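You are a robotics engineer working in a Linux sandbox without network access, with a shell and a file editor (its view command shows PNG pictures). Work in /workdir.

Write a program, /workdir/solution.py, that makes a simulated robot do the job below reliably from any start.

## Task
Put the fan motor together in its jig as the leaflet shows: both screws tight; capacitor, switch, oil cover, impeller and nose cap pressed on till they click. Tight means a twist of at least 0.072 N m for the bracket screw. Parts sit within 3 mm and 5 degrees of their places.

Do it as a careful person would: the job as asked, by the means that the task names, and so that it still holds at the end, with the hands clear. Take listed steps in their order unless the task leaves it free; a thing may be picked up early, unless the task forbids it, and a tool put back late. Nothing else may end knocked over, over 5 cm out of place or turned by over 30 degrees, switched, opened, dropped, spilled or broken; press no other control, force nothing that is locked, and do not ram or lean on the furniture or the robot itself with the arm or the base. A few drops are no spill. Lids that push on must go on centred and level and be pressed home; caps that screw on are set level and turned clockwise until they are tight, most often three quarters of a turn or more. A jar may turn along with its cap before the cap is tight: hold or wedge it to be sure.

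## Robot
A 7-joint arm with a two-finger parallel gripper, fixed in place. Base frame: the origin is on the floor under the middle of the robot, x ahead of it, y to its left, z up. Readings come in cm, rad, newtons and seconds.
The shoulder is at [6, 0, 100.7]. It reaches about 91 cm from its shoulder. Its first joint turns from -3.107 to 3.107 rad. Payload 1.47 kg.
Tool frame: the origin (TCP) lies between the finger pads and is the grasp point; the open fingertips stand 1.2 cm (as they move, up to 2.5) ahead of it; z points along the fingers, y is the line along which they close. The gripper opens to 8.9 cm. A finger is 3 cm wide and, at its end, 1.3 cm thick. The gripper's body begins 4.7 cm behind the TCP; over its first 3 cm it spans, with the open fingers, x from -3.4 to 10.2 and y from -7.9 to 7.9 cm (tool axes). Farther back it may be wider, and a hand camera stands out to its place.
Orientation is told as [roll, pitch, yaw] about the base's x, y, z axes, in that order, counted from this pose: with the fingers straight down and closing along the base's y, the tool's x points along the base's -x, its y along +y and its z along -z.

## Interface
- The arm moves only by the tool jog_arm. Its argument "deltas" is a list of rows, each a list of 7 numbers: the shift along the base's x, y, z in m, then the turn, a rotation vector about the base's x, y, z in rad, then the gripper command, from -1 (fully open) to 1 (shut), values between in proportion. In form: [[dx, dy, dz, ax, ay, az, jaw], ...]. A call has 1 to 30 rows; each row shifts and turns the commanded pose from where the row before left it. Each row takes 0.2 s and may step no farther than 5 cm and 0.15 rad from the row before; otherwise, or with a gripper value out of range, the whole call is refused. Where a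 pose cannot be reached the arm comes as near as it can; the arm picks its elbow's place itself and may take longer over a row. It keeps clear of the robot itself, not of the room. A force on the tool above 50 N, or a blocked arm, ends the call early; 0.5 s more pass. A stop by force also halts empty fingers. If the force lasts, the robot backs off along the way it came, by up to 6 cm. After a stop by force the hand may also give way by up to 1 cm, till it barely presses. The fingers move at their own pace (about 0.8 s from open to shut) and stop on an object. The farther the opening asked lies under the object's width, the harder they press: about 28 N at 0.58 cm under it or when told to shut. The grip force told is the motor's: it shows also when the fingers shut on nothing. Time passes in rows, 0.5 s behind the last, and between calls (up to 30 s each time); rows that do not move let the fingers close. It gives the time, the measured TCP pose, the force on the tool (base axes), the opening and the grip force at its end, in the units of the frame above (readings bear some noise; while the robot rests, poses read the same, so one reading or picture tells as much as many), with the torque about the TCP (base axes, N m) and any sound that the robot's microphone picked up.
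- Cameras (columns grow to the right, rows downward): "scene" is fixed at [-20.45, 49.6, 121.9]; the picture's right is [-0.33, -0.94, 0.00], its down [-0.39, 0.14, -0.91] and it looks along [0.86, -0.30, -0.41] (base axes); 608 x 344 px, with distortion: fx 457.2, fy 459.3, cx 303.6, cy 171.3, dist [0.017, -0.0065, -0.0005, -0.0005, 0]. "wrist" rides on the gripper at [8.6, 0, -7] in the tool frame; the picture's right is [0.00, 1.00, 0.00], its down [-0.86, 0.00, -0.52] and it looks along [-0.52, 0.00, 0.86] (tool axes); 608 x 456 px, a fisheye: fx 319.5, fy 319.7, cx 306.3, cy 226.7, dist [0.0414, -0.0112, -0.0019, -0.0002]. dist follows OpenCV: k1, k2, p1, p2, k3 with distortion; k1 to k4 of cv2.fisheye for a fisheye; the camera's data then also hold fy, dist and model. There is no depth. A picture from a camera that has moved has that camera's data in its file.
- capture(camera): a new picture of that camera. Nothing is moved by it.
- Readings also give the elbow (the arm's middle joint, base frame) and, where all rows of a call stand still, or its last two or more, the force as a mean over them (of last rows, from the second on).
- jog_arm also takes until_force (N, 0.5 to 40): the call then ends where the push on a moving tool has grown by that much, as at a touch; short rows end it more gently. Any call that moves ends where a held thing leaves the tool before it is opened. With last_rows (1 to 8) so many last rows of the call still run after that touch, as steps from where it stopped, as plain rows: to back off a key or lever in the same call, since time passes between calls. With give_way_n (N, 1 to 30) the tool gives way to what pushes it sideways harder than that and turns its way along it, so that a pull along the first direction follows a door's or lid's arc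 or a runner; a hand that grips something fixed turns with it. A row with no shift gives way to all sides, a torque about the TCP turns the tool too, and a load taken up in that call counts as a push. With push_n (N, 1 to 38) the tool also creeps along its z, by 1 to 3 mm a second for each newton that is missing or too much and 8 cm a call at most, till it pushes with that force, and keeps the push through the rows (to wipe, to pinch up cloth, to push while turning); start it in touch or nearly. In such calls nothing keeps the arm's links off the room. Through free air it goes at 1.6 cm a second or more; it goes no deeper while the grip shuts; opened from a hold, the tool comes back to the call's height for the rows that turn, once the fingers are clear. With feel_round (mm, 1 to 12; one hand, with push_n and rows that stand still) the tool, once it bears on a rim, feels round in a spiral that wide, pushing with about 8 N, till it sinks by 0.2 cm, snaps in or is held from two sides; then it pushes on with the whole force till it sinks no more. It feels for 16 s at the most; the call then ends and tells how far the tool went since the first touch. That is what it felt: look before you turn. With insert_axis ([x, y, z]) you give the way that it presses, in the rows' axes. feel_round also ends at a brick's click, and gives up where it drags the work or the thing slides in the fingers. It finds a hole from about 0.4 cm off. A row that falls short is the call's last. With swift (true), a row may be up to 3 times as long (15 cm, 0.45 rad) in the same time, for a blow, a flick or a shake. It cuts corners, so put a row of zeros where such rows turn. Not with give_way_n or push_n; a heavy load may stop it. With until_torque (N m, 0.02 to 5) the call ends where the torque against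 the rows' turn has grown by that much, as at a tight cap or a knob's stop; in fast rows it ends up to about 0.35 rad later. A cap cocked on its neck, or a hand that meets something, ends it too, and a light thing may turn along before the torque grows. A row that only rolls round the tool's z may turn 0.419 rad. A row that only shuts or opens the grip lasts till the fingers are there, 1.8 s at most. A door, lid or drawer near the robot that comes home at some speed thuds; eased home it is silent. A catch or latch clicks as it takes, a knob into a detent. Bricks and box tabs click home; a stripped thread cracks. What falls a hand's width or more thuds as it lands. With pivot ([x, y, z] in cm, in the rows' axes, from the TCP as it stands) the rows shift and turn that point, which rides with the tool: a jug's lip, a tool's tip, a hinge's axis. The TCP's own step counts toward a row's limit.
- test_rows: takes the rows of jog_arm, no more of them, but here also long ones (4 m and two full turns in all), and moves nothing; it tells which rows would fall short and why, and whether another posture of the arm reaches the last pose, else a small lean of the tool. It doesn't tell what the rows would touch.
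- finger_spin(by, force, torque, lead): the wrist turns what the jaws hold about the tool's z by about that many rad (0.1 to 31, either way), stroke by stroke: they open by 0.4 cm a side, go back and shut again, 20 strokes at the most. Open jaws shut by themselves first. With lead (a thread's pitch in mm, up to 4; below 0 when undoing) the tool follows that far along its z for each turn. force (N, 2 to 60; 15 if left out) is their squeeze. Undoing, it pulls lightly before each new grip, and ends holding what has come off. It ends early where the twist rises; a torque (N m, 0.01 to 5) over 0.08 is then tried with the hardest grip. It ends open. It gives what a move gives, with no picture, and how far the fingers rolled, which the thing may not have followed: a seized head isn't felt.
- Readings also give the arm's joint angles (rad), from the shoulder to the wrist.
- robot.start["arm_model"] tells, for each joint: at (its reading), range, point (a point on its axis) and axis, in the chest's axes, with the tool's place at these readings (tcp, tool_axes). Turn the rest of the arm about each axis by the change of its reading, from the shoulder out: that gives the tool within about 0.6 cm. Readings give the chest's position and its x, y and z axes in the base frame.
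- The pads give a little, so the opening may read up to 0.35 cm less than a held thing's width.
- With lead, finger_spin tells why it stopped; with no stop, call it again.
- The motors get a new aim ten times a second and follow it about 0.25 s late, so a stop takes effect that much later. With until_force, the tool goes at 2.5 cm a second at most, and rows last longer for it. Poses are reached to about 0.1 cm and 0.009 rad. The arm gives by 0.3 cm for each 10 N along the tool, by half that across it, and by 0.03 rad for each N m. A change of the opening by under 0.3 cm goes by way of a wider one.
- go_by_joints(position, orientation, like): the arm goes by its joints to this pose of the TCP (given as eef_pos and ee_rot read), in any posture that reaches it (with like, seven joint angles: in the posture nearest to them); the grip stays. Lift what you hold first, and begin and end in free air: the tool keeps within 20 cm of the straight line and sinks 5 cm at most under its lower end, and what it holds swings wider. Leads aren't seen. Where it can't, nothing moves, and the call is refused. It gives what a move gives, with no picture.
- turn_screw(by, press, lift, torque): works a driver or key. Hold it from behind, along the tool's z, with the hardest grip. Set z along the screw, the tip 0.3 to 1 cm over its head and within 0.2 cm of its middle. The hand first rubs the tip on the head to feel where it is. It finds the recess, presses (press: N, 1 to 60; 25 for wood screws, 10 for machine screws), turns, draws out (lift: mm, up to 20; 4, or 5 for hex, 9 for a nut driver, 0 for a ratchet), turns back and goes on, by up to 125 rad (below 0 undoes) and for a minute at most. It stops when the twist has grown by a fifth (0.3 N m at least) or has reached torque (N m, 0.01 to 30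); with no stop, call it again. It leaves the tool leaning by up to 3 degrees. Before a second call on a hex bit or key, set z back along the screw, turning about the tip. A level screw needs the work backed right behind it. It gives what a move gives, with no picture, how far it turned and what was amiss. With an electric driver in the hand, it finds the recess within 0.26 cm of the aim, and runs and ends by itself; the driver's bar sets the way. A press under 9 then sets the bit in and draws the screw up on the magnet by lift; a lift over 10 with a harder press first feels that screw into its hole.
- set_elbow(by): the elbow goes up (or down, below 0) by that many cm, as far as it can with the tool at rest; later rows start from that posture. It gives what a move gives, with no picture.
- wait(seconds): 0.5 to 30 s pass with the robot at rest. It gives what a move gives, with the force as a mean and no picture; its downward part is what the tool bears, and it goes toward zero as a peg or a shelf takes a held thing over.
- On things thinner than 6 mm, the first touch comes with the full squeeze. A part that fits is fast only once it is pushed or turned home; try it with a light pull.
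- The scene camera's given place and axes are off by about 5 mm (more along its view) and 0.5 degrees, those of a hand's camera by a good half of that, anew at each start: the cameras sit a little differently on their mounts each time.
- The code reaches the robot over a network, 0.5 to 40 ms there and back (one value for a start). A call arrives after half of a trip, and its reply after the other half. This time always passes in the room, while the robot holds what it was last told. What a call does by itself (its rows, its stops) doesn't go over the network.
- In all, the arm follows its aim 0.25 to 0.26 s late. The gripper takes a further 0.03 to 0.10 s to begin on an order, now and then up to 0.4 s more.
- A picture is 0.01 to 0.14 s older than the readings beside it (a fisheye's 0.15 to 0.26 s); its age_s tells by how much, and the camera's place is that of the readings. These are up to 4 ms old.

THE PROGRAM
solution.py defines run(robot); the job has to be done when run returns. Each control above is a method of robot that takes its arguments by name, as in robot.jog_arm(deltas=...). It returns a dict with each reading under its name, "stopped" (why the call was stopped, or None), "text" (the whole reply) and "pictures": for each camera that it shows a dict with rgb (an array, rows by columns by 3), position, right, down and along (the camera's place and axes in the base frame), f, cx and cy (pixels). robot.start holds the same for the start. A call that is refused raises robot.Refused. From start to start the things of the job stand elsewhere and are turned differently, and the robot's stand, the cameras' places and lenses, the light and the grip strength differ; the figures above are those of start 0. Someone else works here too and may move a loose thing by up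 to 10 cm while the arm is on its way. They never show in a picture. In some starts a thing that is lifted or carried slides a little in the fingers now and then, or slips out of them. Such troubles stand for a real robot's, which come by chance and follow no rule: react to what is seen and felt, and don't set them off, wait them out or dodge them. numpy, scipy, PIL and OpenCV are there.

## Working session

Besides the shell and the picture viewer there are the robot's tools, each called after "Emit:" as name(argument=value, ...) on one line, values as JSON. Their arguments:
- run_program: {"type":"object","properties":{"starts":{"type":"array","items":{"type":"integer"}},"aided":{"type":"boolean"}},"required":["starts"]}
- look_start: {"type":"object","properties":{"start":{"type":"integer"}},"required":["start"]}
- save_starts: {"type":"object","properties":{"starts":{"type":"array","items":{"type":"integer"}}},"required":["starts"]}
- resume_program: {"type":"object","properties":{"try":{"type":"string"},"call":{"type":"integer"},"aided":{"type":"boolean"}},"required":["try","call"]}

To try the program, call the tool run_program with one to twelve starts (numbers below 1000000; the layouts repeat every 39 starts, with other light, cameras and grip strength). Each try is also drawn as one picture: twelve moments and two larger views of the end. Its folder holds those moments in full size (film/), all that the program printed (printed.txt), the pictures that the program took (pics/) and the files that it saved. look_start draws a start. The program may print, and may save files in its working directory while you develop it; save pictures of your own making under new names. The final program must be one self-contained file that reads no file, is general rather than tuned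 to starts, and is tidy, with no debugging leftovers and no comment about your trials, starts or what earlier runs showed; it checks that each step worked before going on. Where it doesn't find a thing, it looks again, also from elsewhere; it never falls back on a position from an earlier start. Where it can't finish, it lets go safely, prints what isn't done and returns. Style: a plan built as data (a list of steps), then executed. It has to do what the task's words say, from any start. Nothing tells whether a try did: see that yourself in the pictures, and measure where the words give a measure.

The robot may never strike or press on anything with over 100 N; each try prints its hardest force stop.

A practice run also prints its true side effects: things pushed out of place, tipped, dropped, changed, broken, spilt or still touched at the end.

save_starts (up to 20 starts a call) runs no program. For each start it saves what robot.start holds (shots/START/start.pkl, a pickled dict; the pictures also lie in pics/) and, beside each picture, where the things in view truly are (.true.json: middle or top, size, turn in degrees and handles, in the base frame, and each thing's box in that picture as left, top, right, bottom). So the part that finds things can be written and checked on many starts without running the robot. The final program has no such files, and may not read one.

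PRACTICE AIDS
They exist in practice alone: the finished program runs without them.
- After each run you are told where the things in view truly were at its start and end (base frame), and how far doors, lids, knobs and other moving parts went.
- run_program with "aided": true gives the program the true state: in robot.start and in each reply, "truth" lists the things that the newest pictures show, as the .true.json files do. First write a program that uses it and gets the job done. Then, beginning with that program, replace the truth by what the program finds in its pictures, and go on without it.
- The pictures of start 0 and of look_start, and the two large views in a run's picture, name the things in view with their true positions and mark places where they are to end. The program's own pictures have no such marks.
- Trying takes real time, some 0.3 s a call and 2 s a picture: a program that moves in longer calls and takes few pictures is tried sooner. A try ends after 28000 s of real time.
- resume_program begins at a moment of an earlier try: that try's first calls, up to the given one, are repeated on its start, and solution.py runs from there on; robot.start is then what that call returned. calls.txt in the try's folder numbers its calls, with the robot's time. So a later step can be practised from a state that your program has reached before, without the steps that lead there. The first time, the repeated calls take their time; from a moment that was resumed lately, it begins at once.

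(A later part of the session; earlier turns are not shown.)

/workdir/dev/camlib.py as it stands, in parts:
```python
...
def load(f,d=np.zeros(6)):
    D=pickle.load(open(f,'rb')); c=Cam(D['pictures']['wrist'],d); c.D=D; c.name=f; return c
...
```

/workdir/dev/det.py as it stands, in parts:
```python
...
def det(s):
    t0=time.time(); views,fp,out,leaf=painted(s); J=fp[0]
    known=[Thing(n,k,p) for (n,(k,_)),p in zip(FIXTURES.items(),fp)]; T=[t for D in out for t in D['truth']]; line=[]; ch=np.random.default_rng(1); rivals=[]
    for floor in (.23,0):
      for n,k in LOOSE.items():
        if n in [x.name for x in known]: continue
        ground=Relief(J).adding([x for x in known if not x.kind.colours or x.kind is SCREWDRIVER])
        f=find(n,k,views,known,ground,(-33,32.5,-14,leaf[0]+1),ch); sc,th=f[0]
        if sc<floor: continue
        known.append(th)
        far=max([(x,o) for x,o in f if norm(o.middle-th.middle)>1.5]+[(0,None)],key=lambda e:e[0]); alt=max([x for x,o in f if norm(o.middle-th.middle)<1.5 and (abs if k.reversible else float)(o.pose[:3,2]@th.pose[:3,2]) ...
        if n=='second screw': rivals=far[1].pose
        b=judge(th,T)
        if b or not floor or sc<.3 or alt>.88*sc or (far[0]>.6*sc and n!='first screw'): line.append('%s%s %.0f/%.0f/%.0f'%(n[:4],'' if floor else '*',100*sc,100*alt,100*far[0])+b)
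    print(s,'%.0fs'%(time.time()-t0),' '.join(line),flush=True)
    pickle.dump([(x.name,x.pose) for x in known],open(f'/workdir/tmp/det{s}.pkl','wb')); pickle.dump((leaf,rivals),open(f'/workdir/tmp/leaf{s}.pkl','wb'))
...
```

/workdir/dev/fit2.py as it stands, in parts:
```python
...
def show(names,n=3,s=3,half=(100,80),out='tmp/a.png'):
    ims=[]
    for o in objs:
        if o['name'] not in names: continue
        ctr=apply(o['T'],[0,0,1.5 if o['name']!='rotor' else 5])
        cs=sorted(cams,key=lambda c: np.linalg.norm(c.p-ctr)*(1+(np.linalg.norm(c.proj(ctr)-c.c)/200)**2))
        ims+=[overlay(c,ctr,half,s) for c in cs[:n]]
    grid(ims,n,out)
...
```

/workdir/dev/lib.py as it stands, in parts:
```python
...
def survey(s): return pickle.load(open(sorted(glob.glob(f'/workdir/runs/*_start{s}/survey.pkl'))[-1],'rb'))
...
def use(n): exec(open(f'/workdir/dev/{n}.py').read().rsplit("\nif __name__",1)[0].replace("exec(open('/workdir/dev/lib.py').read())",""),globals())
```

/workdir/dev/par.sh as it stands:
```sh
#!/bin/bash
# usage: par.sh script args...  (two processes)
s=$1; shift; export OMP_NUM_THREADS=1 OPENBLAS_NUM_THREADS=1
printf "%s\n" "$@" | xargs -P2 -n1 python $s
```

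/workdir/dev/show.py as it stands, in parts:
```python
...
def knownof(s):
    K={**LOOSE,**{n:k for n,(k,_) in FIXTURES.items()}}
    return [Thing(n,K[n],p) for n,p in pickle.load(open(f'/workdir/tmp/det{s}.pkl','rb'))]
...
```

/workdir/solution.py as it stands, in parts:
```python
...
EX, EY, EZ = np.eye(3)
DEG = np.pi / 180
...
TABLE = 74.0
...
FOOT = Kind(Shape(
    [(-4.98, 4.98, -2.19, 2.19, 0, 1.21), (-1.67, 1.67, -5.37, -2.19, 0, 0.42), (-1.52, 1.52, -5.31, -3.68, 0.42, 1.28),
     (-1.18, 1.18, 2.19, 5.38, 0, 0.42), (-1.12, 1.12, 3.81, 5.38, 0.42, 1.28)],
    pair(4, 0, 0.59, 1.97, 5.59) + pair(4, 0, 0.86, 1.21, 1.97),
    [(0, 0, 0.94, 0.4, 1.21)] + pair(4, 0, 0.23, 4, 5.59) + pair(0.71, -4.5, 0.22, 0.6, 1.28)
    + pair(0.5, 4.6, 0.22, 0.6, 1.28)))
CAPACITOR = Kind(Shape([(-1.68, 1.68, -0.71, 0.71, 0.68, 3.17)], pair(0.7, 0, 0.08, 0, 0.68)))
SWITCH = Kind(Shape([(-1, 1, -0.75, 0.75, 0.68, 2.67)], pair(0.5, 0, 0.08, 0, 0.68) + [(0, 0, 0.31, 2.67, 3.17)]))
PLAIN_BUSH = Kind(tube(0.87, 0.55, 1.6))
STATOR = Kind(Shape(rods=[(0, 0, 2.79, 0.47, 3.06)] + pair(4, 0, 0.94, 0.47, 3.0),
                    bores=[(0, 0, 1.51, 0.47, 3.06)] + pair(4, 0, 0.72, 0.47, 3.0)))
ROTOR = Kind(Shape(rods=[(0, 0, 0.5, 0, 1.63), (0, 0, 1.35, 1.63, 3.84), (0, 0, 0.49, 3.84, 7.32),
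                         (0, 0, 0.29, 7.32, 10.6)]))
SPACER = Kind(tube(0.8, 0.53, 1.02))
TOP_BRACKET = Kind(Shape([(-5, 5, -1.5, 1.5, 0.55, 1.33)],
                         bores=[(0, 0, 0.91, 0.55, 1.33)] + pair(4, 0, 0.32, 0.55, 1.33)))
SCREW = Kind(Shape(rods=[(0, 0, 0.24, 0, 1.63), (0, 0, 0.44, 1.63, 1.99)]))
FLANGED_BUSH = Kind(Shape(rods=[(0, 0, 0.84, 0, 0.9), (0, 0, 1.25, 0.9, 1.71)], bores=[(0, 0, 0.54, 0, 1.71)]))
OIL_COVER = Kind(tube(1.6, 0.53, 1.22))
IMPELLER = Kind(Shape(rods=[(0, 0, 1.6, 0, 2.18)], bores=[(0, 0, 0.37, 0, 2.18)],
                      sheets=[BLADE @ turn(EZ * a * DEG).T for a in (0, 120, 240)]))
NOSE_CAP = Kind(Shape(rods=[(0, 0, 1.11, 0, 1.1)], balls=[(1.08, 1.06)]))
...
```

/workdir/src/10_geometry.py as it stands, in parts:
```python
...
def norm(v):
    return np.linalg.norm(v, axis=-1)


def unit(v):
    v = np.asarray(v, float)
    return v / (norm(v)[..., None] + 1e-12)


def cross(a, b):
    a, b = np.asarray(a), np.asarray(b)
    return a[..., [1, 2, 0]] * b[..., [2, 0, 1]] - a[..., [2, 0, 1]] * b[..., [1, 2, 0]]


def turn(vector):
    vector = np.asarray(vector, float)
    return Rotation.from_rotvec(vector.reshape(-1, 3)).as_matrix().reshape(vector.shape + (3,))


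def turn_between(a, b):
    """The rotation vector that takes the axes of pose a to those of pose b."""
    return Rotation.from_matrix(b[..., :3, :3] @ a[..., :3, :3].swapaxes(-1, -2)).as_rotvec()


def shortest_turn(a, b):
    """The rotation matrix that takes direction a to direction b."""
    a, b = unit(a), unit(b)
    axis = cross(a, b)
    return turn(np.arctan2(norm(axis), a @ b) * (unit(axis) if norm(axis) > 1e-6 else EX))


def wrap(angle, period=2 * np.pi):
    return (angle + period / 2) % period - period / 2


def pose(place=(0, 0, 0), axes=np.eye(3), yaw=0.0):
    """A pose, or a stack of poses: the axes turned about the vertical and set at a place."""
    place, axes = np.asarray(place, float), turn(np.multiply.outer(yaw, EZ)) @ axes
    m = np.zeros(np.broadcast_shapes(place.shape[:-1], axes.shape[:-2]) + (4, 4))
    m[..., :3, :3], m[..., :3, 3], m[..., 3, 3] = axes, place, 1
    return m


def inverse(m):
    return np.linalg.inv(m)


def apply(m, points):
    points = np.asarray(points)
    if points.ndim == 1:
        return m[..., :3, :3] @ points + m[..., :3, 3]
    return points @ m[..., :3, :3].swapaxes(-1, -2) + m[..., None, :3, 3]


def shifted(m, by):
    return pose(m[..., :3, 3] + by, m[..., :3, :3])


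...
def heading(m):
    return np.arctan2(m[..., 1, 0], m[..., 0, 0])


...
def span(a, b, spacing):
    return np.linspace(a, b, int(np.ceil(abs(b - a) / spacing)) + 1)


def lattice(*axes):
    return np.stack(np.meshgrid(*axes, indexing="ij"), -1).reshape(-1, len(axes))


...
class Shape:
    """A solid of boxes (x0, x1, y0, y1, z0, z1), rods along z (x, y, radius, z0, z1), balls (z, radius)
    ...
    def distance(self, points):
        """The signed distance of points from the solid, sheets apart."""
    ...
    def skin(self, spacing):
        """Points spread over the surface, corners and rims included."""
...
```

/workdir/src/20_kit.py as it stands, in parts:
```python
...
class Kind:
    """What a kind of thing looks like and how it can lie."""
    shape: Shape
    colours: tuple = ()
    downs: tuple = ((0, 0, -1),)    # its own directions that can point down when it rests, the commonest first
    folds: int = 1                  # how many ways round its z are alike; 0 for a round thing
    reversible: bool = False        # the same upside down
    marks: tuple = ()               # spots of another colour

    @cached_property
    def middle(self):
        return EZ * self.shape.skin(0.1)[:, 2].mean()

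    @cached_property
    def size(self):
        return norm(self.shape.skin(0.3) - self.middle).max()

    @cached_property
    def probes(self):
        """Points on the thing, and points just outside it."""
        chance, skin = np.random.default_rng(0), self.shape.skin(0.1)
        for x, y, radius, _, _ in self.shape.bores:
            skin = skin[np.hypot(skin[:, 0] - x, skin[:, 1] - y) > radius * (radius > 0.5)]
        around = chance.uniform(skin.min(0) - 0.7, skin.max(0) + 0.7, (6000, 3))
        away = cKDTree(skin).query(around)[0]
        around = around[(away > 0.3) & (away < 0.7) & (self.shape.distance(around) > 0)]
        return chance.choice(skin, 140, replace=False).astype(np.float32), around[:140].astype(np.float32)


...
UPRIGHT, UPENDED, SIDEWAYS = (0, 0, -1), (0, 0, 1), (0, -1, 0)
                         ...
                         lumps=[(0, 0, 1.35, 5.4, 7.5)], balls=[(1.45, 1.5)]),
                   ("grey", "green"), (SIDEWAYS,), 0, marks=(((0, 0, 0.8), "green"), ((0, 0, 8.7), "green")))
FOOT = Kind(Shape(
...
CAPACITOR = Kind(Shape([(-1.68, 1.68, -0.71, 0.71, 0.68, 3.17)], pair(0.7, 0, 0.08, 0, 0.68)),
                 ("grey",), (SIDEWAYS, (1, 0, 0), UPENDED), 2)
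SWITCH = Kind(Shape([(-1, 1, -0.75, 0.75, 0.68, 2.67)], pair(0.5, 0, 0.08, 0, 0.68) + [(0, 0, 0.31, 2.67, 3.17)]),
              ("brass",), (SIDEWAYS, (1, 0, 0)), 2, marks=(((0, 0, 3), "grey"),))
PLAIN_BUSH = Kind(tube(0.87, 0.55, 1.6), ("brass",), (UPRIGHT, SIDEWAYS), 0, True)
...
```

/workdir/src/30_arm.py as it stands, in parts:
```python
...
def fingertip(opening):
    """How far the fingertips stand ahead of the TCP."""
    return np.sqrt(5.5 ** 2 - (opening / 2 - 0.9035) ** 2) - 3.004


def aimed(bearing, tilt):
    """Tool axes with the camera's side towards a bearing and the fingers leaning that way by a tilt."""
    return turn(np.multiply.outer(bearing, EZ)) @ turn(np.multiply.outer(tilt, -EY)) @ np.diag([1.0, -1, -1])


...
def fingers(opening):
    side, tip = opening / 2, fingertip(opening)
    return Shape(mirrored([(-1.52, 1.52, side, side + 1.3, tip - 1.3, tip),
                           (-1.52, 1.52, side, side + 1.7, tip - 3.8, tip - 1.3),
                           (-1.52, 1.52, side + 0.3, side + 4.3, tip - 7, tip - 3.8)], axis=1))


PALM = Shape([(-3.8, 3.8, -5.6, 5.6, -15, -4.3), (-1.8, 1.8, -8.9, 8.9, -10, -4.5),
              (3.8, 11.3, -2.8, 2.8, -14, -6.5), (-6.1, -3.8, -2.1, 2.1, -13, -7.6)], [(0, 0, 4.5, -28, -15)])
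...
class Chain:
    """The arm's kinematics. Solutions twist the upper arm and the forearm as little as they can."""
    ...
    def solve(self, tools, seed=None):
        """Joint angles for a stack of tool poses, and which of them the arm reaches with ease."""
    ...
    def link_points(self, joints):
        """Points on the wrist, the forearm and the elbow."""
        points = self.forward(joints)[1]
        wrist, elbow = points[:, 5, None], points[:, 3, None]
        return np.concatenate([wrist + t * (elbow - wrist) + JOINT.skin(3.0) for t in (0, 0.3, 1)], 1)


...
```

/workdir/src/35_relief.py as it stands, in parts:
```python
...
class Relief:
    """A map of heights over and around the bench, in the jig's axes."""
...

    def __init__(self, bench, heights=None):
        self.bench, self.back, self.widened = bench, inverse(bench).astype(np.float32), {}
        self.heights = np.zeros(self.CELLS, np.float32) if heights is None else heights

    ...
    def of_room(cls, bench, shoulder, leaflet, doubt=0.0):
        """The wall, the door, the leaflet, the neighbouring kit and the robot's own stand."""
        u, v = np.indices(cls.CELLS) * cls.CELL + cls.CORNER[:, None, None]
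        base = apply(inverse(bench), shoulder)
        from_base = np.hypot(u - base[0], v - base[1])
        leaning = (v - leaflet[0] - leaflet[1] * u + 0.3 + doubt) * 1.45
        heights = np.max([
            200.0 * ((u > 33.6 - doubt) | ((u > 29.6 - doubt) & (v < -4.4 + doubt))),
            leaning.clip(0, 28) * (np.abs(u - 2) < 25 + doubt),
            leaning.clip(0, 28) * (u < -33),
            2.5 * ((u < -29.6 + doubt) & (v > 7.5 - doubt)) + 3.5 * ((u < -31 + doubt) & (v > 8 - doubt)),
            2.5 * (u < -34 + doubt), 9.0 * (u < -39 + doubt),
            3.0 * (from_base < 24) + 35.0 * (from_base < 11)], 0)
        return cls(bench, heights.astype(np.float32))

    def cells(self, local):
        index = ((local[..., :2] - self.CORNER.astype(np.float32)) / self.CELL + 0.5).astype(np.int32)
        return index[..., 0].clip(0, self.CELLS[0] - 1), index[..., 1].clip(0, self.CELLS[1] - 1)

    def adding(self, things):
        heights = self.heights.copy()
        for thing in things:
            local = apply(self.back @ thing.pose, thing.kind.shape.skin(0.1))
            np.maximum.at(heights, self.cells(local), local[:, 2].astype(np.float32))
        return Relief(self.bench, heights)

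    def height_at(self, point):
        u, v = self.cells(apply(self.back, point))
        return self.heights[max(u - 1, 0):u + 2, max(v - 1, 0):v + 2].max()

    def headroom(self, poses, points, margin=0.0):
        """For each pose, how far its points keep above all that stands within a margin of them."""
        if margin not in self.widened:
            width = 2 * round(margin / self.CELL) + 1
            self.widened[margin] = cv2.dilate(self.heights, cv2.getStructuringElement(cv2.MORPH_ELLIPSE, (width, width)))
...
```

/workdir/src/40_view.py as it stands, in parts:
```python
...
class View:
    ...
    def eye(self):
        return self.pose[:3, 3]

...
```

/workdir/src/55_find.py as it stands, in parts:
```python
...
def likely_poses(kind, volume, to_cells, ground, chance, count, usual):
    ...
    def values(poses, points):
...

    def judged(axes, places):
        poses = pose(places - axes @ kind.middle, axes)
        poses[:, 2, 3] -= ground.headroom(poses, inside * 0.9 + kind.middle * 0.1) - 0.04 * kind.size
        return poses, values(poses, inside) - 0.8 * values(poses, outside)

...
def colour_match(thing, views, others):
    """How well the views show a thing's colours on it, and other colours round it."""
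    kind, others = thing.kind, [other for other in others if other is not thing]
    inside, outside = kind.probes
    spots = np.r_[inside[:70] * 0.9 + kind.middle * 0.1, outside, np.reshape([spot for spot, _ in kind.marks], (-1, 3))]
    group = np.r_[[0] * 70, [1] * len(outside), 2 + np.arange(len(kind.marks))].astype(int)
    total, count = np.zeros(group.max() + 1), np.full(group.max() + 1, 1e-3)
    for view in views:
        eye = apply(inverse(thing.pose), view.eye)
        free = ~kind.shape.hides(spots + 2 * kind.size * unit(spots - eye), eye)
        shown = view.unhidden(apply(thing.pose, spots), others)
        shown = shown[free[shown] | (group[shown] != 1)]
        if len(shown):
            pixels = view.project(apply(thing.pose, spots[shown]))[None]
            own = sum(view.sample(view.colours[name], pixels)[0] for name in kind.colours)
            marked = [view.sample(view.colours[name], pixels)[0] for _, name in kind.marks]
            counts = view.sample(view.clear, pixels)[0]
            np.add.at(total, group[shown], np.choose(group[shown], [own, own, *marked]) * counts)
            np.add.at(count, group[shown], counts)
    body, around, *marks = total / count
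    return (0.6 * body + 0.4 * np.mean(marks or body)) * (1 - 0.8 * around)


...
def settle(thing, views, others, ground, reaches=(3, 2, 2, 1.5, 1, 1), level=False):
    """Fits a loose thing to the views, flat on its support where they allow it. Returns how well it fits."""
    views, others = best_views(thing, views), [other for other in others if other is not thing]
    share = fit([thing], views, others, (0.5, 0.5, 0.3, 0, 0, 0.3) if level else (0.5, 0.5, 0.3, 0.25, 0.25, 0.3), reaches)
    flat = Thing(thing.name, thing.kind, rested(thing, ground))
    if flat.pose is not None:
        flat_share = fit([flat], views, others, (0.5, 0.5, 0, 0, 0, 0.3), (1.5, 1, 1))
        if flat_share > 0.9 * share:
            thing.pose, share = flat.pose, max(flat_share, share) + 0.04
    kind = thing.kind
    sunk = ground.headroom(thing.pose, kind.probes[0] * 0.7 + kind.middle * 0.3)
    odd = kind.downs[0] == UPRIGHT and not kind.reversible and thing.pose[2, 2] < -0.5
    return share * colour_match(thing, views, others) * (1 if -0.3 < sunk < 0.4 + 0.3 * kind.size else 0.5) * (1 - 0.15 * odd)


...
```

View /workdir/tmp/a.png

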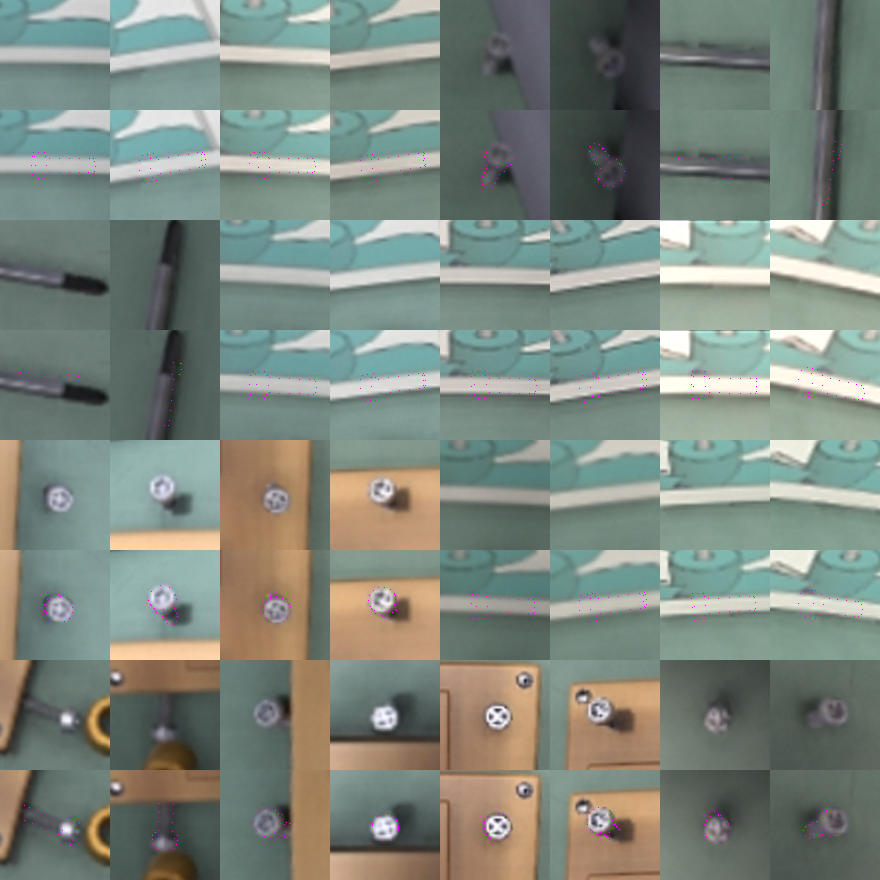

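```bash
cd /workdir; python - <<'EOF'
p='src/20_kit.py'; s=open(p).read()
s=s.replace('''    marks: tuple = ()               # spots of another colour
''','''    marks: tuple = ()               # spots of another colour
    tinted: Shape = None            # the pieces that have the colours, if not all have them
''')
s=s.replace("return EZ * self.shape.skin(0.1)[:, 2].mean()","return EZ * (self.tinted or self.shape).skin(0.1)[:, 2].mean()")
s=s.replace("chance, skin = np.random.default_rng(0), self.shape.skin(0.1)","shape = self.tinted or self.shape\n        chance, skin = np.random.default_rng(0), shape.skin(0.1)")
s=s.replace("in self.shape.bores:","in shape.bores:").replace("(self.shape.distance(around) > 0)","(shape.distance(around) > 0)")
s=s.replace('''("grey", "green"), (SIDEWAYS,), 0, marks=(((0, 0, 0.8), "green"), ((0, 0, 8.7), "green")))''',
'''("green",), (SIDEWAYS,), 0, marks=(((0, 0, 4), "grey"), ((0, 0, 13), "grey"), ((0, 0, 17), "grey")),
                   tinted=Shape(rods=[(0, 0, 1.3, 0.2, 1.9), (0, 0, 1.17, 7.5, 9.7)]))''')
s=s.replace('''("grey",), (SIDEWAYS, (1, 0, 0), UPENDED), 2)''','''("grey",), (SIDEWAYS, (1, 0, 0), UPENDED), 2, marks=(((-0.7, 0, 0.2), "speck"), ((0.7, 0, 0.2), "speck")))''')
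s=s.replace('''2, marks=(((0, 0, 3), "grey"),))''','''2,
              marks=(((0, 0, 3), "grey"), ((-0.5, 0, 0.2), "speck"), ((0.5, 0, 0.2), "speck")))''')
open(p,'w').write(s)

p='src/35_relief.py'; s=open(p).read()
s=s.replace('''    def __init__(self, bench, heights=None):
        self.bench, self.back, self.widened = bench, inverse(bench).astype(np.float32), {}''','''    def __init__(self, bench, leaflet, heights=None):
        self.bench, self.back, self.leaflet, self.widened = bench, inverse(bench).astype(np.float32), leaflet, {}''')
s=s.replace("return cls(bench, heights","return cls(bench, leaflet, heights").replace("return Relief(self.bench, heights)","return Relief(self.bench, self.leaflet, heights)")
s=s.replace('''    def height_at(''','''    def before_leaflet(self, points):
        u, v, z = apply(self.back, points).T
        return (v < self.leaflet[0] + self.leaflet[1] * u + 0.5 * z - 0.35) | (np.abs(u - 2) > 24)

    def height_at(''')
open(p,'w').write(s)

p='src/55_find.py'; s=open(p).read()
s=s.replace("return poses, values(poses, inside) - 0.8 * values(poses, outside)","return poses, (values(poses, inside) - 0.8 * values(poses, outside)) * ground.before_leaflet(apply(poses, kind.middle))")
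s=s.replace("    body, around, *marks = total / count\n","    doubt = np.r_[0, 0, [0.5] * len(kind.marks)]\n    body, around, *marks = (total + 0.5 * doubt) / (count + doubt)\n")
s=s.replace('''    return share * colour_match(thing, views, others) * (1 if -0.3 < sunk < 0.4 + 0.3 * kind.size else 0.5) * (1 - 0.15 * odd)''',
'''    possible = -0.3 < sunk < 0.4 + 0.3 * kind.size and ground.before_leaflet(thing.middle)
    return share * colour_match(thing, views, others) * (1 if possible else 0.4) * (1 - 0.15 * odd)''')
open(p,'w').write(s)
EOF
sed -i 's/Relief(J)/Relief(J,leaf)/' dev/det.py; dev/par.sh dev/det.py 0 1 2 3 4 6 10 13 16 18 20 22 29 33 37
```

```text
1 63s scre* 17/9/6
0 65s seco 38/27/30 scre* 17/10/5
2 79s stat 29/0/6 seco 27/23/21 [BAD e19.3 t83 vs 81] scre* 20/8/6
3 79s stat 29/11/11 capa 45/41/10 seco 25/17/17 scre* 19/8/7
4 86s seco 24/6/22 [BAD e19.3 t155 vs 0] scre* 15/8/8 roto* 19/3/11 [BAD e0.6 t74 vs 83]
6 86s swit 29/25/0 [BAD e0.3 t90 vs 76] seco 25/24/20 [BAD e5.0 t111 vs 81] scre* 20/8/7 roto* 42/10/7
10 82s stat 26/0/14 seco 23/21/21 scre* 17/7/6
13 81s scre* 20/7/6
16 61s stat 30/0/6 roto 28/11/11 swit 24/23/0 [BAD e0.3 t63 vs 66] scre* 13/6/6
18 62s seco 32/0/24 scre* 22/8/8
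20 51s stat 24/13/9 [BAD e0.3 t0 vs 0] scre* 20/10/4
22 55s seco 46/24/28 scre* 22/9/8
29 56s stat 26/11/7 capa 43/41/9 seco 38/20/26 scre* 17/8/8
33 56s nose 58/39/10 [BAD e0.3 t0 vs 0] seco 34/17/22 scre* 14/8/5
37 62s stat 28/0/6 scre* 18/9/6 capa* 23/20/5 [BAD e0.1 t21 vs 41]
```

```bash
cd /workdir; cat dev/base.py dev/exp.py | cut -c1-260
```

```text
import numpy as np, cv2, time, os, pickle, json
from scipy.spatial.transform import Rotation as Rot
R0=np.diag([-1.,1.,-1.])
def rz(a): return Rot.from_rotvec([0,0,a]).as_matrix()
def ee2R(e): return Rot.from_euler('xyz',e).as_matrix()@R0
def R2ee(R): return Rot.from_matrix(R@R0).as_euler('xyz')
class Arm:
    def __init__(s,robot):
        s.r=robot; s.last=robot.start; s.jaw=-1.; s.n=0
    @property
    def p(s): return np.array(s.last['eef_pos'],float)
    @property
    def R(s): return ee2R(s.last['ee_rot'])
    def rows(s,p,R,step=4.5,turn=0.14,jaw=None,p0=None,R_0=None):
        p0=s.p if p0 is None else p0; R_0=s.R if R_0 is None else R_0
        d=np.array(p,float)-p0; w=Rot.from_matrix(R@R_0.T).as_rotvec()
        n=int(max(1,np.ceil(np.linalg.norm(d)/step),np.ceil(np.linalg.norm(w)/turn)))
        j=s.jaw if jaw is None else jaw
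        return [[*map(float,d/n/100),*map(float,w/n),float(j)]]*n
    def go(s,p,R=None,jaw=None,step=4.5,turn=0.14,**kw):
        R=s.R if R is None else R
        if jaw is not None: s.jaw=jaw
        rows=s.rows(p,R,step,turn)
        for i in range(0,len(rows),30):
            s.last=s.r.jog_arm(deltas=rows[i:i+30],**kw)
            if s.last['stopped']: print('stopped',s.last['stopped']); break
        return s.last
    def cap(s,cam='wrist',tag=''):
        s.last=s.r.wait(seconds=0.5)
        c=s.r.capture(camera=cam)
        s.n+=1
        pickle.dump({**s.last,**c},open(f'cap{s.n:03d}{tag}.pkl','wb'))
        return c['pictures'][cam]
CAMP=np.array([8.6,0,-7.]); CAMR=np.array([[0,1,0],[-.8557,0,-.5174],[-.5174,0,.8557]]).T
def lookpose(cam,along,right):
    a=np.array(along,float);a/=np.linalg.norm(a); r=np.array(right,float); r-=a*(r@a); r/=np.linalg.norm(r)
    C=np.stack([r,np.cross(a,r),a],1); R=C@CAMR.T
    return np.array(cam)-R@CAMP,R
class Kin:
    def __init__(s,start):
        m=start['arm_model']; o=np.array(start['chest position'])
        s.at=np.array(m['at']); s.P=np.array(m['point'])+o; s.A=np.array(m['axis']); s.A/=np.linalg.norm(s.A,axis=1)[:,None]
        s.lim=np.array(m['range']); s.tcp=np.array(m['tcp'])+o; s.R=np.array(m['tool_axes']).T
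    def fk(s,q):
        R=np.eye(3); t=np.zeros(3); P=[];A=[]
        for i in range(7):
            P.append(R@s.P[i]+t); A.append(R@s.A[i])
            r=Rot.from_rotvec(s.A[i]*(q[i]-s.at[i])).as_matrix()
            t=t+R@(s.P[i]-r@s.P[i]); R=R@r
        return R@s.tcp+t,R@s.R,np.array(P),np.array(A)
    def ik(s,p,R,seed=None):
        az=np.arctan2(p[1],p[0]-6)
        if seed is None:
            psi=np.arctan2(R[1,0],R[0,0])-az; psi=(psi+np.pi)%(2*np.pi)-np.pi
            seed=[az,0.4,0,1.8,0,0.9,-psi]
        q=np.array(seed,float); q[2]=0; free=[0,1,3,4,5,6]
        for _ in range(60):
            t,Q,P,A=s.fk(q)
            e=np.r_[(p-t)/30,Rot.from_matrix(R@Q.T).as_rotvec()]
            if np.abs(e).max()<1e-4: return q if np.all((q>s.lim[:,0])&(q<s.lim[:,1])) else None
            J=np.c_[np.cross(A,t-P)/30,A].T[:,free]
            d=J.T@np.linalg.solve(J@J.T+1e-4*np.eye(6),e); q[free]+=d*min(1,0.4/np.abs(d).max())
        return None
class Arm2(Arm):
    def __init__(s,robot):
        super().__init__(robot); s.k=Kin(robot.start); s.cp=s.p; s.cR=s.R
    def go(s,p,R=None,jaw=None,step=4.5,turn=0.14,**kw):
        R=s.cR if R is None else R
        if jaw is not None: s.jaw=jaw
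        rows=s.rows(p,R,step,turn,p0=s.cp,R_0=s.cR)
        for i in range(0,len(rows),30):
            s.last=s.r.jog_arm(deltas=rows[i:i+30],**kw)
            if s.last['stopped']: 
                s.cp,s.cR=s.p,s.R; return s.last
        s.cp,s.cR=np.array(p,float),R
        return s.last
    def fly(s,p,R,seed=None):
        q=s.k.ik(np.array(p,float),R,seed)
        if q is None: print('no ik',p); return False
        s.last=s.r.go_by_joints(position=[float(x) for x in p],orientation=[float(x) for x in R2ee(R)],like=[float(x) for x in q])
        s.cp,s.cR=np.array(p,float),R
        if s.last['stopped']: print('fly stopped',s.last['stopped'])
        s.q=q
        return True
    def err(s): return np.round(s.p-s.cp,2),np.round(Rot.from_matrix(s.R@s.cR.T).as_rotvec(),3)
def down(y): return rz(y)@R0
np.set_printoptions(suppress=True)
def tipz(w): return 1.2-4.204+np.sqrt(5.5**2-((w-8.9)/2+3.5465)**2)
def jw(w): return float(np.clip(1-(w+.05)/4.45,-1,1))
Z=np.array([0,0,1.]); JO=np.array([38.14,31.134,75.2]); JY=np.radians(-44.94)
def J(x,y,z): return JO+rz(JY)@[x,y,z]
class X(Arm2):
    def __init__(s,robot):
        Arm.__init__(s,robot); s.k=Kin(pickle.load(open('/workdir/shots/3/start.pkl','rb'))); s.cp=s.p; s.cR=s.R
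    def say(s,tag):
        t=s.last['text'].split('\n'); known=('time','eef_pos','ee_rot','wrist_force','ft_torque','gripper_width','finger_force','joint angles','elbow','chest','truth','joints allow','stops so far')
        print(tag,'|',np.round(rz(-JY)@(s.p-JO),2),'tip %.2f'%(s.p[2]-tipz(s.last['gripper_width'])-75.2),'w',s.last['gripper_width'],'F',s.last['wrist_force'],'T',s.last['ft_torque'],'|',[x.split('; the commanded pose')[0].replace('the force on the tool chang
    def yawfor(s,p,y,per=np.pi):
        az=np.arctan2(p[1],p[0]-6)
        return az+np.pi+((y-az-np.pi+per/2)%per-per/2)
    def exact(s,p,n=4,tol=.04):
        for i in range(n):
            e=np.array(p)-s.p
            if np.abs(e).max()<tol: break
            s.go(s.cp+e)
    def grip(s,w):
        s.jaw=1. if w is None else jw(w); s.last=s.r.jog_arm(deltas=[[0,0,0,0,0,0,s.jaw]])
    def up(s,z=93): s.go([*s.cp[:2],z],step=3)
    def pick(s,xy,yaw,tip,w,open_=1.2):
        s.fly([*xy,93],down(yaw)); s.grip(w+open_)
        p=np.array([*xy,tip+tipz(w)]); s.go(p+Z*1.5,step=3); s.exact(p+Z*1.5); s.go(s.cp-Z*1.5,step=.5); s.exact(p,2,.06)
        s.grip(None); s.say('gripped'); s.off=s.p-np.array([*xy,74]); e=s.off.copy(); s.off=s.R.T@s.off
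        s.up(); s.say('lifted'); return e
    def over(s,xyz,yaw,h,z=93):
        R=down(yaw); p=np.array(xyz)+R@s.off
        s.fly([*p[:2],z],R); s.go(p+Z*h,step=3); s.exact(p+Z*h); s.goal=p; s.say('over')
    def sink(s,d,f=4,step=.2):
        s.go(s.cp-Z*d,step=step,until_force=f); s.say('sunk %s'%np.round(s.p-s.goal,2))
    def feel(s,r=3,f=12):
        s.last=s.r.jog_arm(deltas=[[0,0,0,0,0,0,s.jaw]]*3,push_n=f,feel_round=r); s.cp,s.cR=s.p,s.R; s.say('felt %s'%np.round(s.p-s.goal,2))
    def push(s,f,n=10):
        s.last=s.r.jog_arm(deltas=[[0,0,0,0,0,0,s.jaw]]*n,push_n=f); s.cp,s.cR=s.p,s.R; s.say('pushed %s'%np.round(s.p-s.goal,2))
    def truth(s,*names,tag=''):
        s.cap(tag=tag); D=pickle.load(open(f'cap{s.n:03d}{tag}.pkl','rb'))
        for t in D.get('truth',[]):
            if any(n in t['name'] for n in names) and np.linalg.norm(np.array(t['centre'])-JO)<25: print('   truth',t['name'],np.round(rz(-JY)@(np.array(t['centre'])-JO),2),round(t['yaw']+45),t['tilt'],np.round(np.array(t['foot_top_z'])-75.2,2))
```

```bash
cd /workdir
cat > src/60_grips.py <<'EOF'


# ---------------------------------------------------------------- choosing grips

@dataclass(eq=False)
class Faces:
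    """Two opposite faces by which a part can be held, between two heights and so far to each side."""
    width: float
    low: float
    high: float
    half: float = 0.0
    yaw: float = 0.0        # the fingers close along the part's y, turned by this
    x: float = 0.0
    cost: float = 0.0


FACES = {
    FOOT: [Faces(1.18, 2.3, 5.5, 0, a * DEG, x, 0.6 * abs(np.cos(a * DEG))) for x in (-4, 4) for a in range(0, 360, 30)],
    CAPACITOR: [Faces(3.36, 0.8, 3.05, 0.6, 90 * DEG), Faces(1.42, 0.8, 3.05, 1.55)],
    SWITCH: [Faces(2.0, 0.8, 2.55, 0.65, 90 * DEG), Faces(1.5, 0.8, 2.55, 0.9)],
    PLAIN_BUSH: [Faces(1.74, 0.05, 1.55)],
    STATOR: [Faces(5.58, 0.55, 3.0, 0, a * DEG, 0, abs(a) / 150) for a in (0, -15, 15, -30, 30, -45, 45)],
    ROTOR: [Faces(0.98, 4.0, 7.25), Faces(0.58, 7.5, 10.5, cost=0.5), Faces(2.7, 1.7, 3.75)],
    SPACER: [Faces(1.6, 0.05, 0.97)],
    TOP_BRACKET: [Faces(3.0, 0.6, 1.28, 4.8)],
    SCREW: [Faces(0.88, 1.65, 1.97)],
    FLANGED_BUSH: [Faces(2.5, 0.95, 1.66)],
    OIL_COVER: [Faces(3.2, 0.05, 1.17)],
    IMPELLER: [Faces(3.2, 1.2, 2.13, 0, a * DEG) for a in range(0, 120, 15)],
    NOSE_CAP: [Faces(2.22, 0.05, 1.15)],
}


class Grips:
    """The tool poses, in a part's axes, that hold it by two faces. Each comes from one of a ring of ways."""

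    def __init__(self, kind, faces):
        self.width, tip = faces.width, fingertip(faces.width)
        frame = pose((faces.x, 0, (faces.low + faces.high) / 2), yaw=faces.yaw)
        self.ways = frame @ pose(axes=aimed(0.0, np.arange(48) * 7.5 * DEG)) @ pose(-tip * EZ)
        rise = (faces.high - faces.low) / 2
        patch = lattice(span(-faces.half, faces.half, 0.2), [0], span(-rise, rise, 0.15 if faces.half else 0.04))
        patch, skin = (apply(inverse(self.ways), p).astype(np.float32) for p in (apply(frame, patch), kind.shape.skin(0.2)))
        aside = np.array([0, 0.4, 0.8, 1.15, *np.arange(1.6, faces.half + 1.2, 0.7)])
        aside = np.unique(np.r_[aside, -aside])
        across = np.abs(skin[:, None, :, 0] - aside[:, None])
        wider = (across < 1.65) & (np.abs(np.abs(skin[:, None, :, 1]) - faces.width / 2 - 2.5) < 2.46)
        deepest = np.minimum(np.where(wider, skin[:, None, :, 2], 99).min(2) - tip - 0.08,
                             np.where(across < 4, skin[:, None, :, 2], 99).min(2) + 4)
        way, column, bite = lattice(range(48), range(len(aside)), np.arange(-10, 12)).T
        shift = np.c_[aside[column], 0 * bite, 0.15 * bite].astype(np.float32)
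        x, behind = patch[way, :, 0] - shift[:, :1], tip + shift[:, 2:] - patch[way, :, 2]
        within = np.minimum(1.5 - np.abs(x), np.minimum(behind, 3.2 - behind))
        covered = (within > 0.02) / ((within > 0.02).sum(1, keepdims=True) + 1e-9)
        middle = [(covered * c).sum(1) for c in (x, behind)]
        length = np.sqrt(12 * sum((covered * (c - m[:, None]) ** 2).sum(1) for c, m in zip((x, behind), middle)))
        weight_at = apply(inverse(self.ways), kind.middle)[way] - shift
        lever = np.hypot(weight_at[:, 0] - middle[0], tip - weight_at[:, 2] - middle[1])
        secure = within.max(1)
        kept = (secure > 0.14) & (length > 0.2) & (behind.min(1) < 0.5) & (shift[:, 2] < deepest[way, column])
        self.way, self.poses = way[kept], self.ways[way[kept]] @ pose(shift[kept])
        self.cost = (0.2 / secure[kept].clip(0, 0.7) + 0.35 / length[kept] + 0.12 * lever[kept]
                     + 0.1 * np.abs(shift[kept, 0]) + faces.cost)


@cache
def grips_of(kind):
    return [Grips(kind, faces) for faces in FACES[kind]]


@cache
def finger_sweep(width, gap):
    """Points that the fingers pass as they come along the tool's z and close: the tips', and all."""
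    apart = fingers(round(width + 2 * gap, 2)).skin(0.5)
    points = np.r_[apart, fingers(width).skin(0.5), apart[::2] - 2.5 * EZ]
    return points[points[:, 2] > fingertip(width) - 0.4], points


class Site:
    """A pose of a part among its neighbours, where it is to be taken or let go."""

    FITS = ((0.6, 0.4, 0.0), (0.35, 0.2, 0.4), (0.2, 0.1, 1.0))     # a finger's gap, its margin, the cost
    STEEPEST = 68 * DEG

    def __init__(self, kind, place, relief, chain):
        if not kind.folds:
            level = cross(EZ, place[:3, 2])
            side = unit(level if norm(level) > 0.1 else cross(place[:3, 2], relief.bench[:3, 0]))
            place = pose(place[:3, 3], np.c_[cross(side, place[:3, 2]), side, place[:3, 2]])
        self.poses = place @ pose(yaw=np.arange(0, 360, 360 / (kind.folds or 24)) * DEG)
        self.relief, self.chain, self.reach, self.tried = relief, chain, {}, {}

    def reach_costs(self, grips):
        """For each way and each of the part's like poses: how awkward it is for the arm."""
        if grips not in self.reach:
            tools = self.poses @ grips.ways[:, None]
            lean = np.arccos((-tools[..., 2, 2]).clip(-1, 1))
            fair = (lean < self.STEEPEST) & (np.abs(tools[..., 2, 1]) < 0.75)
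            costs = np.full(lean.shape, np.inf)
            if fair.any():
                joints, easy = self.chain.solve(shifted(tools[fair], 2 * EZ))
                easy &= (np.abs(joints[:, 6]) < 2.75) & (self.relief.headroom(np.eye(4), self.chain.link_points(joints)) > 3)
                costs[fair] = np.where(easy, 0.7 * lean[fair] ** 2 + 0.6 * tools[fair][:, 2, 1] ** 2
                                       + 0.03 * np.abs(joints[:, 6]), np.inf)
            self.reach[grips] = costs
        return self.reach[grips]

    def best(self, grips, index):
        """For some of the grips: the least cost here, with the like pose and the fingers' gap that give it."""
        known = self.tried.setdefault(grips, np.full((len(grips.cost), 3), np.nan))
        new = index[np.isnan(known[index, 0])]
        reach = self.reach_costs(grips)[grips.way[new]]
        costs, gaps = np.full(reach.shape, np.inf), np.zeros(reach.shape)
        rows, columns = np.nonzero(np.isfinite(reach))
        tools = self.poses[columns] @ grips.poses[new[rows]]
        for gap, margin, cost in self.FITS[::-1]:
            tips, swept = finger_sweep(grips.width, gap)
            for points, aside, above in ((tips, margin, 0.1), (PALM.skin(1.3), margin + 0.3, 0.2), (swept, margin, 0.1)):
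                free = self.relief.headroom(tools, points, aside) > above
                rows, columns, tools = rows[free], columns[free], tools[free]
            costs[rows, columns], gaps[rows, columns] = reach[rows, columns] + cost, gap
        which = costs.argmin(1)
        known[new] = np.c_[costs.min(1), which, gaps[np.arange(len(new)), which]]
        return known[index].T


@dataclass
class Transfer:
    """A grip that serves at two sites, with the part's poses and the fingers' openings there."""
    cost: float = np.inf
    grips: Grips = None
    index: int = 0
    poses: tuple = ()
    openings: tuple = ()

    @property
    def grip(self):
        return self.grips.poses[self.index]


def best_transfer(kind, start, end, bound=np.inf, shunned=()):
    """The cheapest grip that takes a part from one site to another. Grips like the shunned ones cost more."""
    found = Transfer(bound)
    for grips in grips_of(kind):
        extra = grips.cost + sum(0.6 * (norm(turn_between(grips.poses, old)) < 0.1) for old in shunned)
        least = extra + sum(site.reach_costs(grips).min(1)[grips.way] for site in (start, end))
        order, batch = np.argsort(least), 600 // len(start.poses)
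        for first in range(0, len(order), batch):
            index = order[first:first + batch]
            index = index[least[index] < found.cost]
            if not len(index):
                break
            index = index[np.isfinite(start.best(grips, index)[0])]
            ends = [site.best(grips, index) for site in (start, end)]
            total = extra[index] + ends[0][0] + ends[1][0]
            if len(index) and total.min() < found.cost:
                i = total.argmin()
                found = Transfer(total[i], grips, index[i], [s.poses[int(e[1, i])] for s, e in zip((start, end), ends)],
                                 [grips.width + 2 * e[2, i] for e in ends])
    return found if found.grips else Transfer()


def spare_sites(kind, relief, chain, count=3):
    """Sites on free stretches of the bench, near the jig, for each way in which a part can lie."""
    spots = apply(relief.bench, lattice(np.arange(-24, 25), np.arange(BENCH_FRONT + 4, 18), [0]))
    room = cv2.distanceTransform((relief.heights < 0.1).astype(np.uint8), cv2.DIST_L2, 3) * relief.CELL
    room = room[relief.cells(apply(relief.back, spots))] - 0.7 * kind.size
    merit = room.clip(None, 4) - 0.04 * norm(spots - relief.bench[:3, 3]) - 0.3 * (norm((spots - chain.shoulder)[:, :2]) - 58).clip(0)
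    for _ in range(count):
        spot, sites = spots[merit.argmax()], []
        for down in kind.downs[:3 if kind is CAPACITOR else 2] if kind is not SCREW else kind.downs[2:]:
            rest = shortest_turn(down, -EZ)
            around = 1 if abs(rest[2, 2]) > 0.99 and not kind.folds else 12
            for place in pose(axes=rest, yaw=np.arange(around) * 30 * DEG + heading(relief.bench)):
                place = shifted(place, spot - place[:3, :3] @ kind.middle)
                place = shifted(place, EZ * (TABLE - apply(place, kind.shape.skin(0.1))[:, 2].min()))
                if relief.headroom(place, kind.shape.skin(0.3), 0.6) > -0.1:
                    sites.append(Site(kind, place, relief, chain))
        merit[norm(spots - spot) < 6] = -99
        yield sites


def plan_transfer(kind, start, seat, shunned=()):
    """The next transfer that brings a part nearer to its seat, and whether it ends there."""
    detour = 1.0
    best, direct = best_transfer(kind, start, seat, shunned=shunned), True
    total = best.cost
    for sites in spare_sites(kind, start.relief, start.chain):
        if total < 3.5 + 2 * min(grips.cost.min() for grips in grips_of(kind)):
            break
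        for site in sites:
            first = best_transfer(kind, start, site, total - detour - 1, shunned)
            second = best_transfer(kind, site, seat, total - detour - first.cost) if first.grips else first
            if second.grips:
                best, direct, total = first, False, first.cost + second.cost + detour
        if best.grips:
            break
    return best, direct
EOF
cat > dev/plan.py <<'EOF'
exec(open('/workdir/dev/lib.py').read());use('show')
SEATS=[("foot bracket",(0,0,0),0),("plain bush",(0,0,.4),0),("switch",(0,4.6,.6),0),("capacitor",(0,-4.5,.6),0),("stator",(0,0,1.35),0),("rotor",(0,0,.45),0),("spacer",(0,0,4.3),.6),("top bracket",(0,0,5.1),0),("first screw",(-4,0,5.3),0),("second screw",(4,0,5.3),0),("flanged bush",(0,0,5.55),0),("oil cover",(0,0,6.45),0),("impeller",(0,0,7.8),0),("nose cap",(0,0,10),0)]
def plan(s):
    B,st,out=survey(s); known={t.name:t for t in knownof(s)}; leaf=pickle.load(open(f'/workdir/tmp/leaf{s}.pkl','rb'))[0]; J=known['jig'].pose; ch=Chain(st); room=Relief.of_room(J,ch.shoulder,leaf); line=[]; T0=time.time()
    for n,p,drop in SEATS:
        th=known[n]; t0=time.time(); rel=room.adding([t for t in known.values() if t is not th]); seat=J@pose(np.add(p,(0,0,1.2)))
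        if th.kind.reversible and th.pose[2,2]<0: th.pose=th.pose@pose(th.kind.middle,turn(np.pi*EY))@pose(-th.kind.middle)
        tr,direct=plan_transfer(th.kind,Site(th.kind,th.pose,rel,ch),Site(th.kind,shifted(seat,drop*EZ),rel,ch))
        if tr.grips:
            tl=[np.copysign(np.arccos(-(p@tr.grip)[2,2].clip(-1,1)),(p@tr.grip)[2,0])/DEG for p in tr.poses]
            if not direct or tr.cost>3.2 or time.time()-t0>8 or len(sys.argv)>2: line.append('%s%s c%.1f t%.0f/%.0f g%.2f/%.2f %.0fs'%(n[:4],'' if direct else '>spare',tr.cost,*tl,*[(o-tr.grips.width)/2 for o in tr.openings],time.time()-t0))
        else: line.append('%s NONE %s %.0fs'%(n[:4],apply(inverse(J),th.middle).round(1),time.time()-t0))
        th.pose=seat
    print(s,'%.0fs'%(time.time()-T0),' | '.join(line),flush=True)
if __name__=='__main__': plan(int(sys.argv[1]))
EOF
OMP_NUM_THREADS=1 python dev/plan.py 3 v
```

```text
3 41s foot c0.8 t0/-0 g0.60/0.60 7s | plai c1.0 t-0/0 g0.60/0.60 3s | swit>spare c0.5 t-0/-0 g0.60/0.60 3s | capa NONE [ 8.5 10.9  0.7] 13s | stat c1.4 t-0/0 g0.60/0.60 7s | roto c0.7 t0/-0 g0.60/0.60 2s | spac c1.2 t0/-0 g0.60/0.35 1s | top  c0.5 t8/8 g0.60/0.60 1s | firs c1.4 t0/-0 g0.60/0.60 1s | seco c1.8 t-8/-8 g0.60/0.60 1s | flan c0.9 t-0/0 g0.60/0.60 0s | oil  c1.2 t-7/-8 g0.60/0.35 1s | impe c0.8 t7/7 g0.60/0.60 2s | nose c0.7 t2/-0 g0.60/0.60 0s
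```

```bash
cd /workdir; cat > tmp/t4.py <<'EOF'
exec(open('/workdir/dev/lib.py').read());use('plan')
s=3;B,st,out=survey(s); known={t.name:t for t in knownof(s)}; leaf=pickle.load(open(f'/workdir/tmp/leaf{s}.pkl','rb'))[0]; J=known['jig'].pose; ch=Chain(st); room=Relief.of_room(J,ch.shoulder,leaf)
known['foot bracket'].pose=J@pose((0,0,1.2))
for n,p in (('switch',(0,4.6,1.8)),('capacitor',(0,-4.5,1.8))):
    th=known[n]; rel=room.adding([t for t in known.values() if t is not th]); print(n,(inverse(J)@th.pose).round(2)[:3])
    for nm,site in (('start',Site(th.kind,th.pose,rel,ch)),('seat',Site(th.kind,J@pose(p),rel,ch))):
        for g in grips_of(th.kind):
            c=site.best(g,np.arange(len(g.cost)))[0]+g.cost; r=site.reach_costs(g).min(1)
            print(nm,g.width,' '.join('%d:%s'%(wrap(w*7.5,360),'%.1f'%c[g.way==w].min() if np.isfinite(c[g.way==w].min()) else 'x') for w in range(48) if np.isfinite(r[w])))
EOF
python tmp/t4.py
```

```text
Traceback (most recent call last):
  File "/workdir/tmp/t4.py", line 1, in <module>
    exec(open('/workdir/dev/lib.py').read());use('plan')
                                             ~~~^^^^^^^^
  File "<string>", line 23, in use
  File "<string>", line 1
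    ;use('show')
    ^
SyntaxError: invalid syntax
```

```bash
cd /workdir; sed -i "s/^exec(open('\/workdir\/dev\/lib.py').read());use('show')/exec(open('\/workdir\/dev\/lib.py').read())\nuse('show')/" dev/plan.py; python tmp/t4.py
```

```text
switch [[-0.    0.   -1.   17.75]
 [-1.   -0.    0.   -1.72]
 [-0.    1.    0.    0.75]]
start 2.0 22:x 30:x 37:x 45:x 52:x 60:x 67:x 75:0.9 82:0.5 90:0.5 97:0.5 105:0.6 112:x -112:x -105:x -97:0.6 -90:0.5 -82:0.5 -75:0.6 -67:0.9 -60:x -52:x -45:x -37:x -30:x -22:x
start 1.5 
seat 2.0 0:0.8 7:0.7 15:0.7 22:0.7 30:0.7 37:0.9 45:1.2 52:x -45:1.0 -37:0.8 -30:0.7 -22:0.6 -15:0.6 -7:0.6
seat 1.5 0:0.5 7:0.5 15:0.6 22:0.6 30:0.8 37:1.0 45:1.6 52:x 60:x 67:x -67:x -60:x -52:x -45:1.6 -37:0.9 -30:0.8 -22:0.6 -15:0.5 -7:0.5
capacitor [[-0.08  0.    1.    6.61]
 [ 1.   -0.    0.08 10.76]
 [ 0.    1.   -0.    0.71]]
start 3.36 37:x 45:x 52:x 60:3.1 67:x 75:x 82:x 90:x 97:x 105:1.5 112:1.4 120:1.4 127:1.4 135:1.3 142:1.5 150:2.0 157:x -157:x -150:x -142:x -135:x -127:1.3 -120:1.3 -112:1.4 -105:1.4 -97:x -90:x -82:x -75:x -67:x -60:3.2 -52:2.3 -45:2.2 -37:x
start 1.42 
seat 3.36 0:0.4 7:0.5 15:0.5 -67:x -60:x -52:x -45:1.2 -37:0.9 -30:0.7 -22:0.6 -15:0.5 -7:0.5
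seat 1.42 0:0.4 7:0.5 15:0.5 22:0.6 30:0.8 37:1.0 45:1.2 52:1.5 60:x 67:x -67:x -60:x -52:1.5 -45:1.1 -37:0.9 -30:0.7 -22:0.6 -15:0.5 -7:0.5
```

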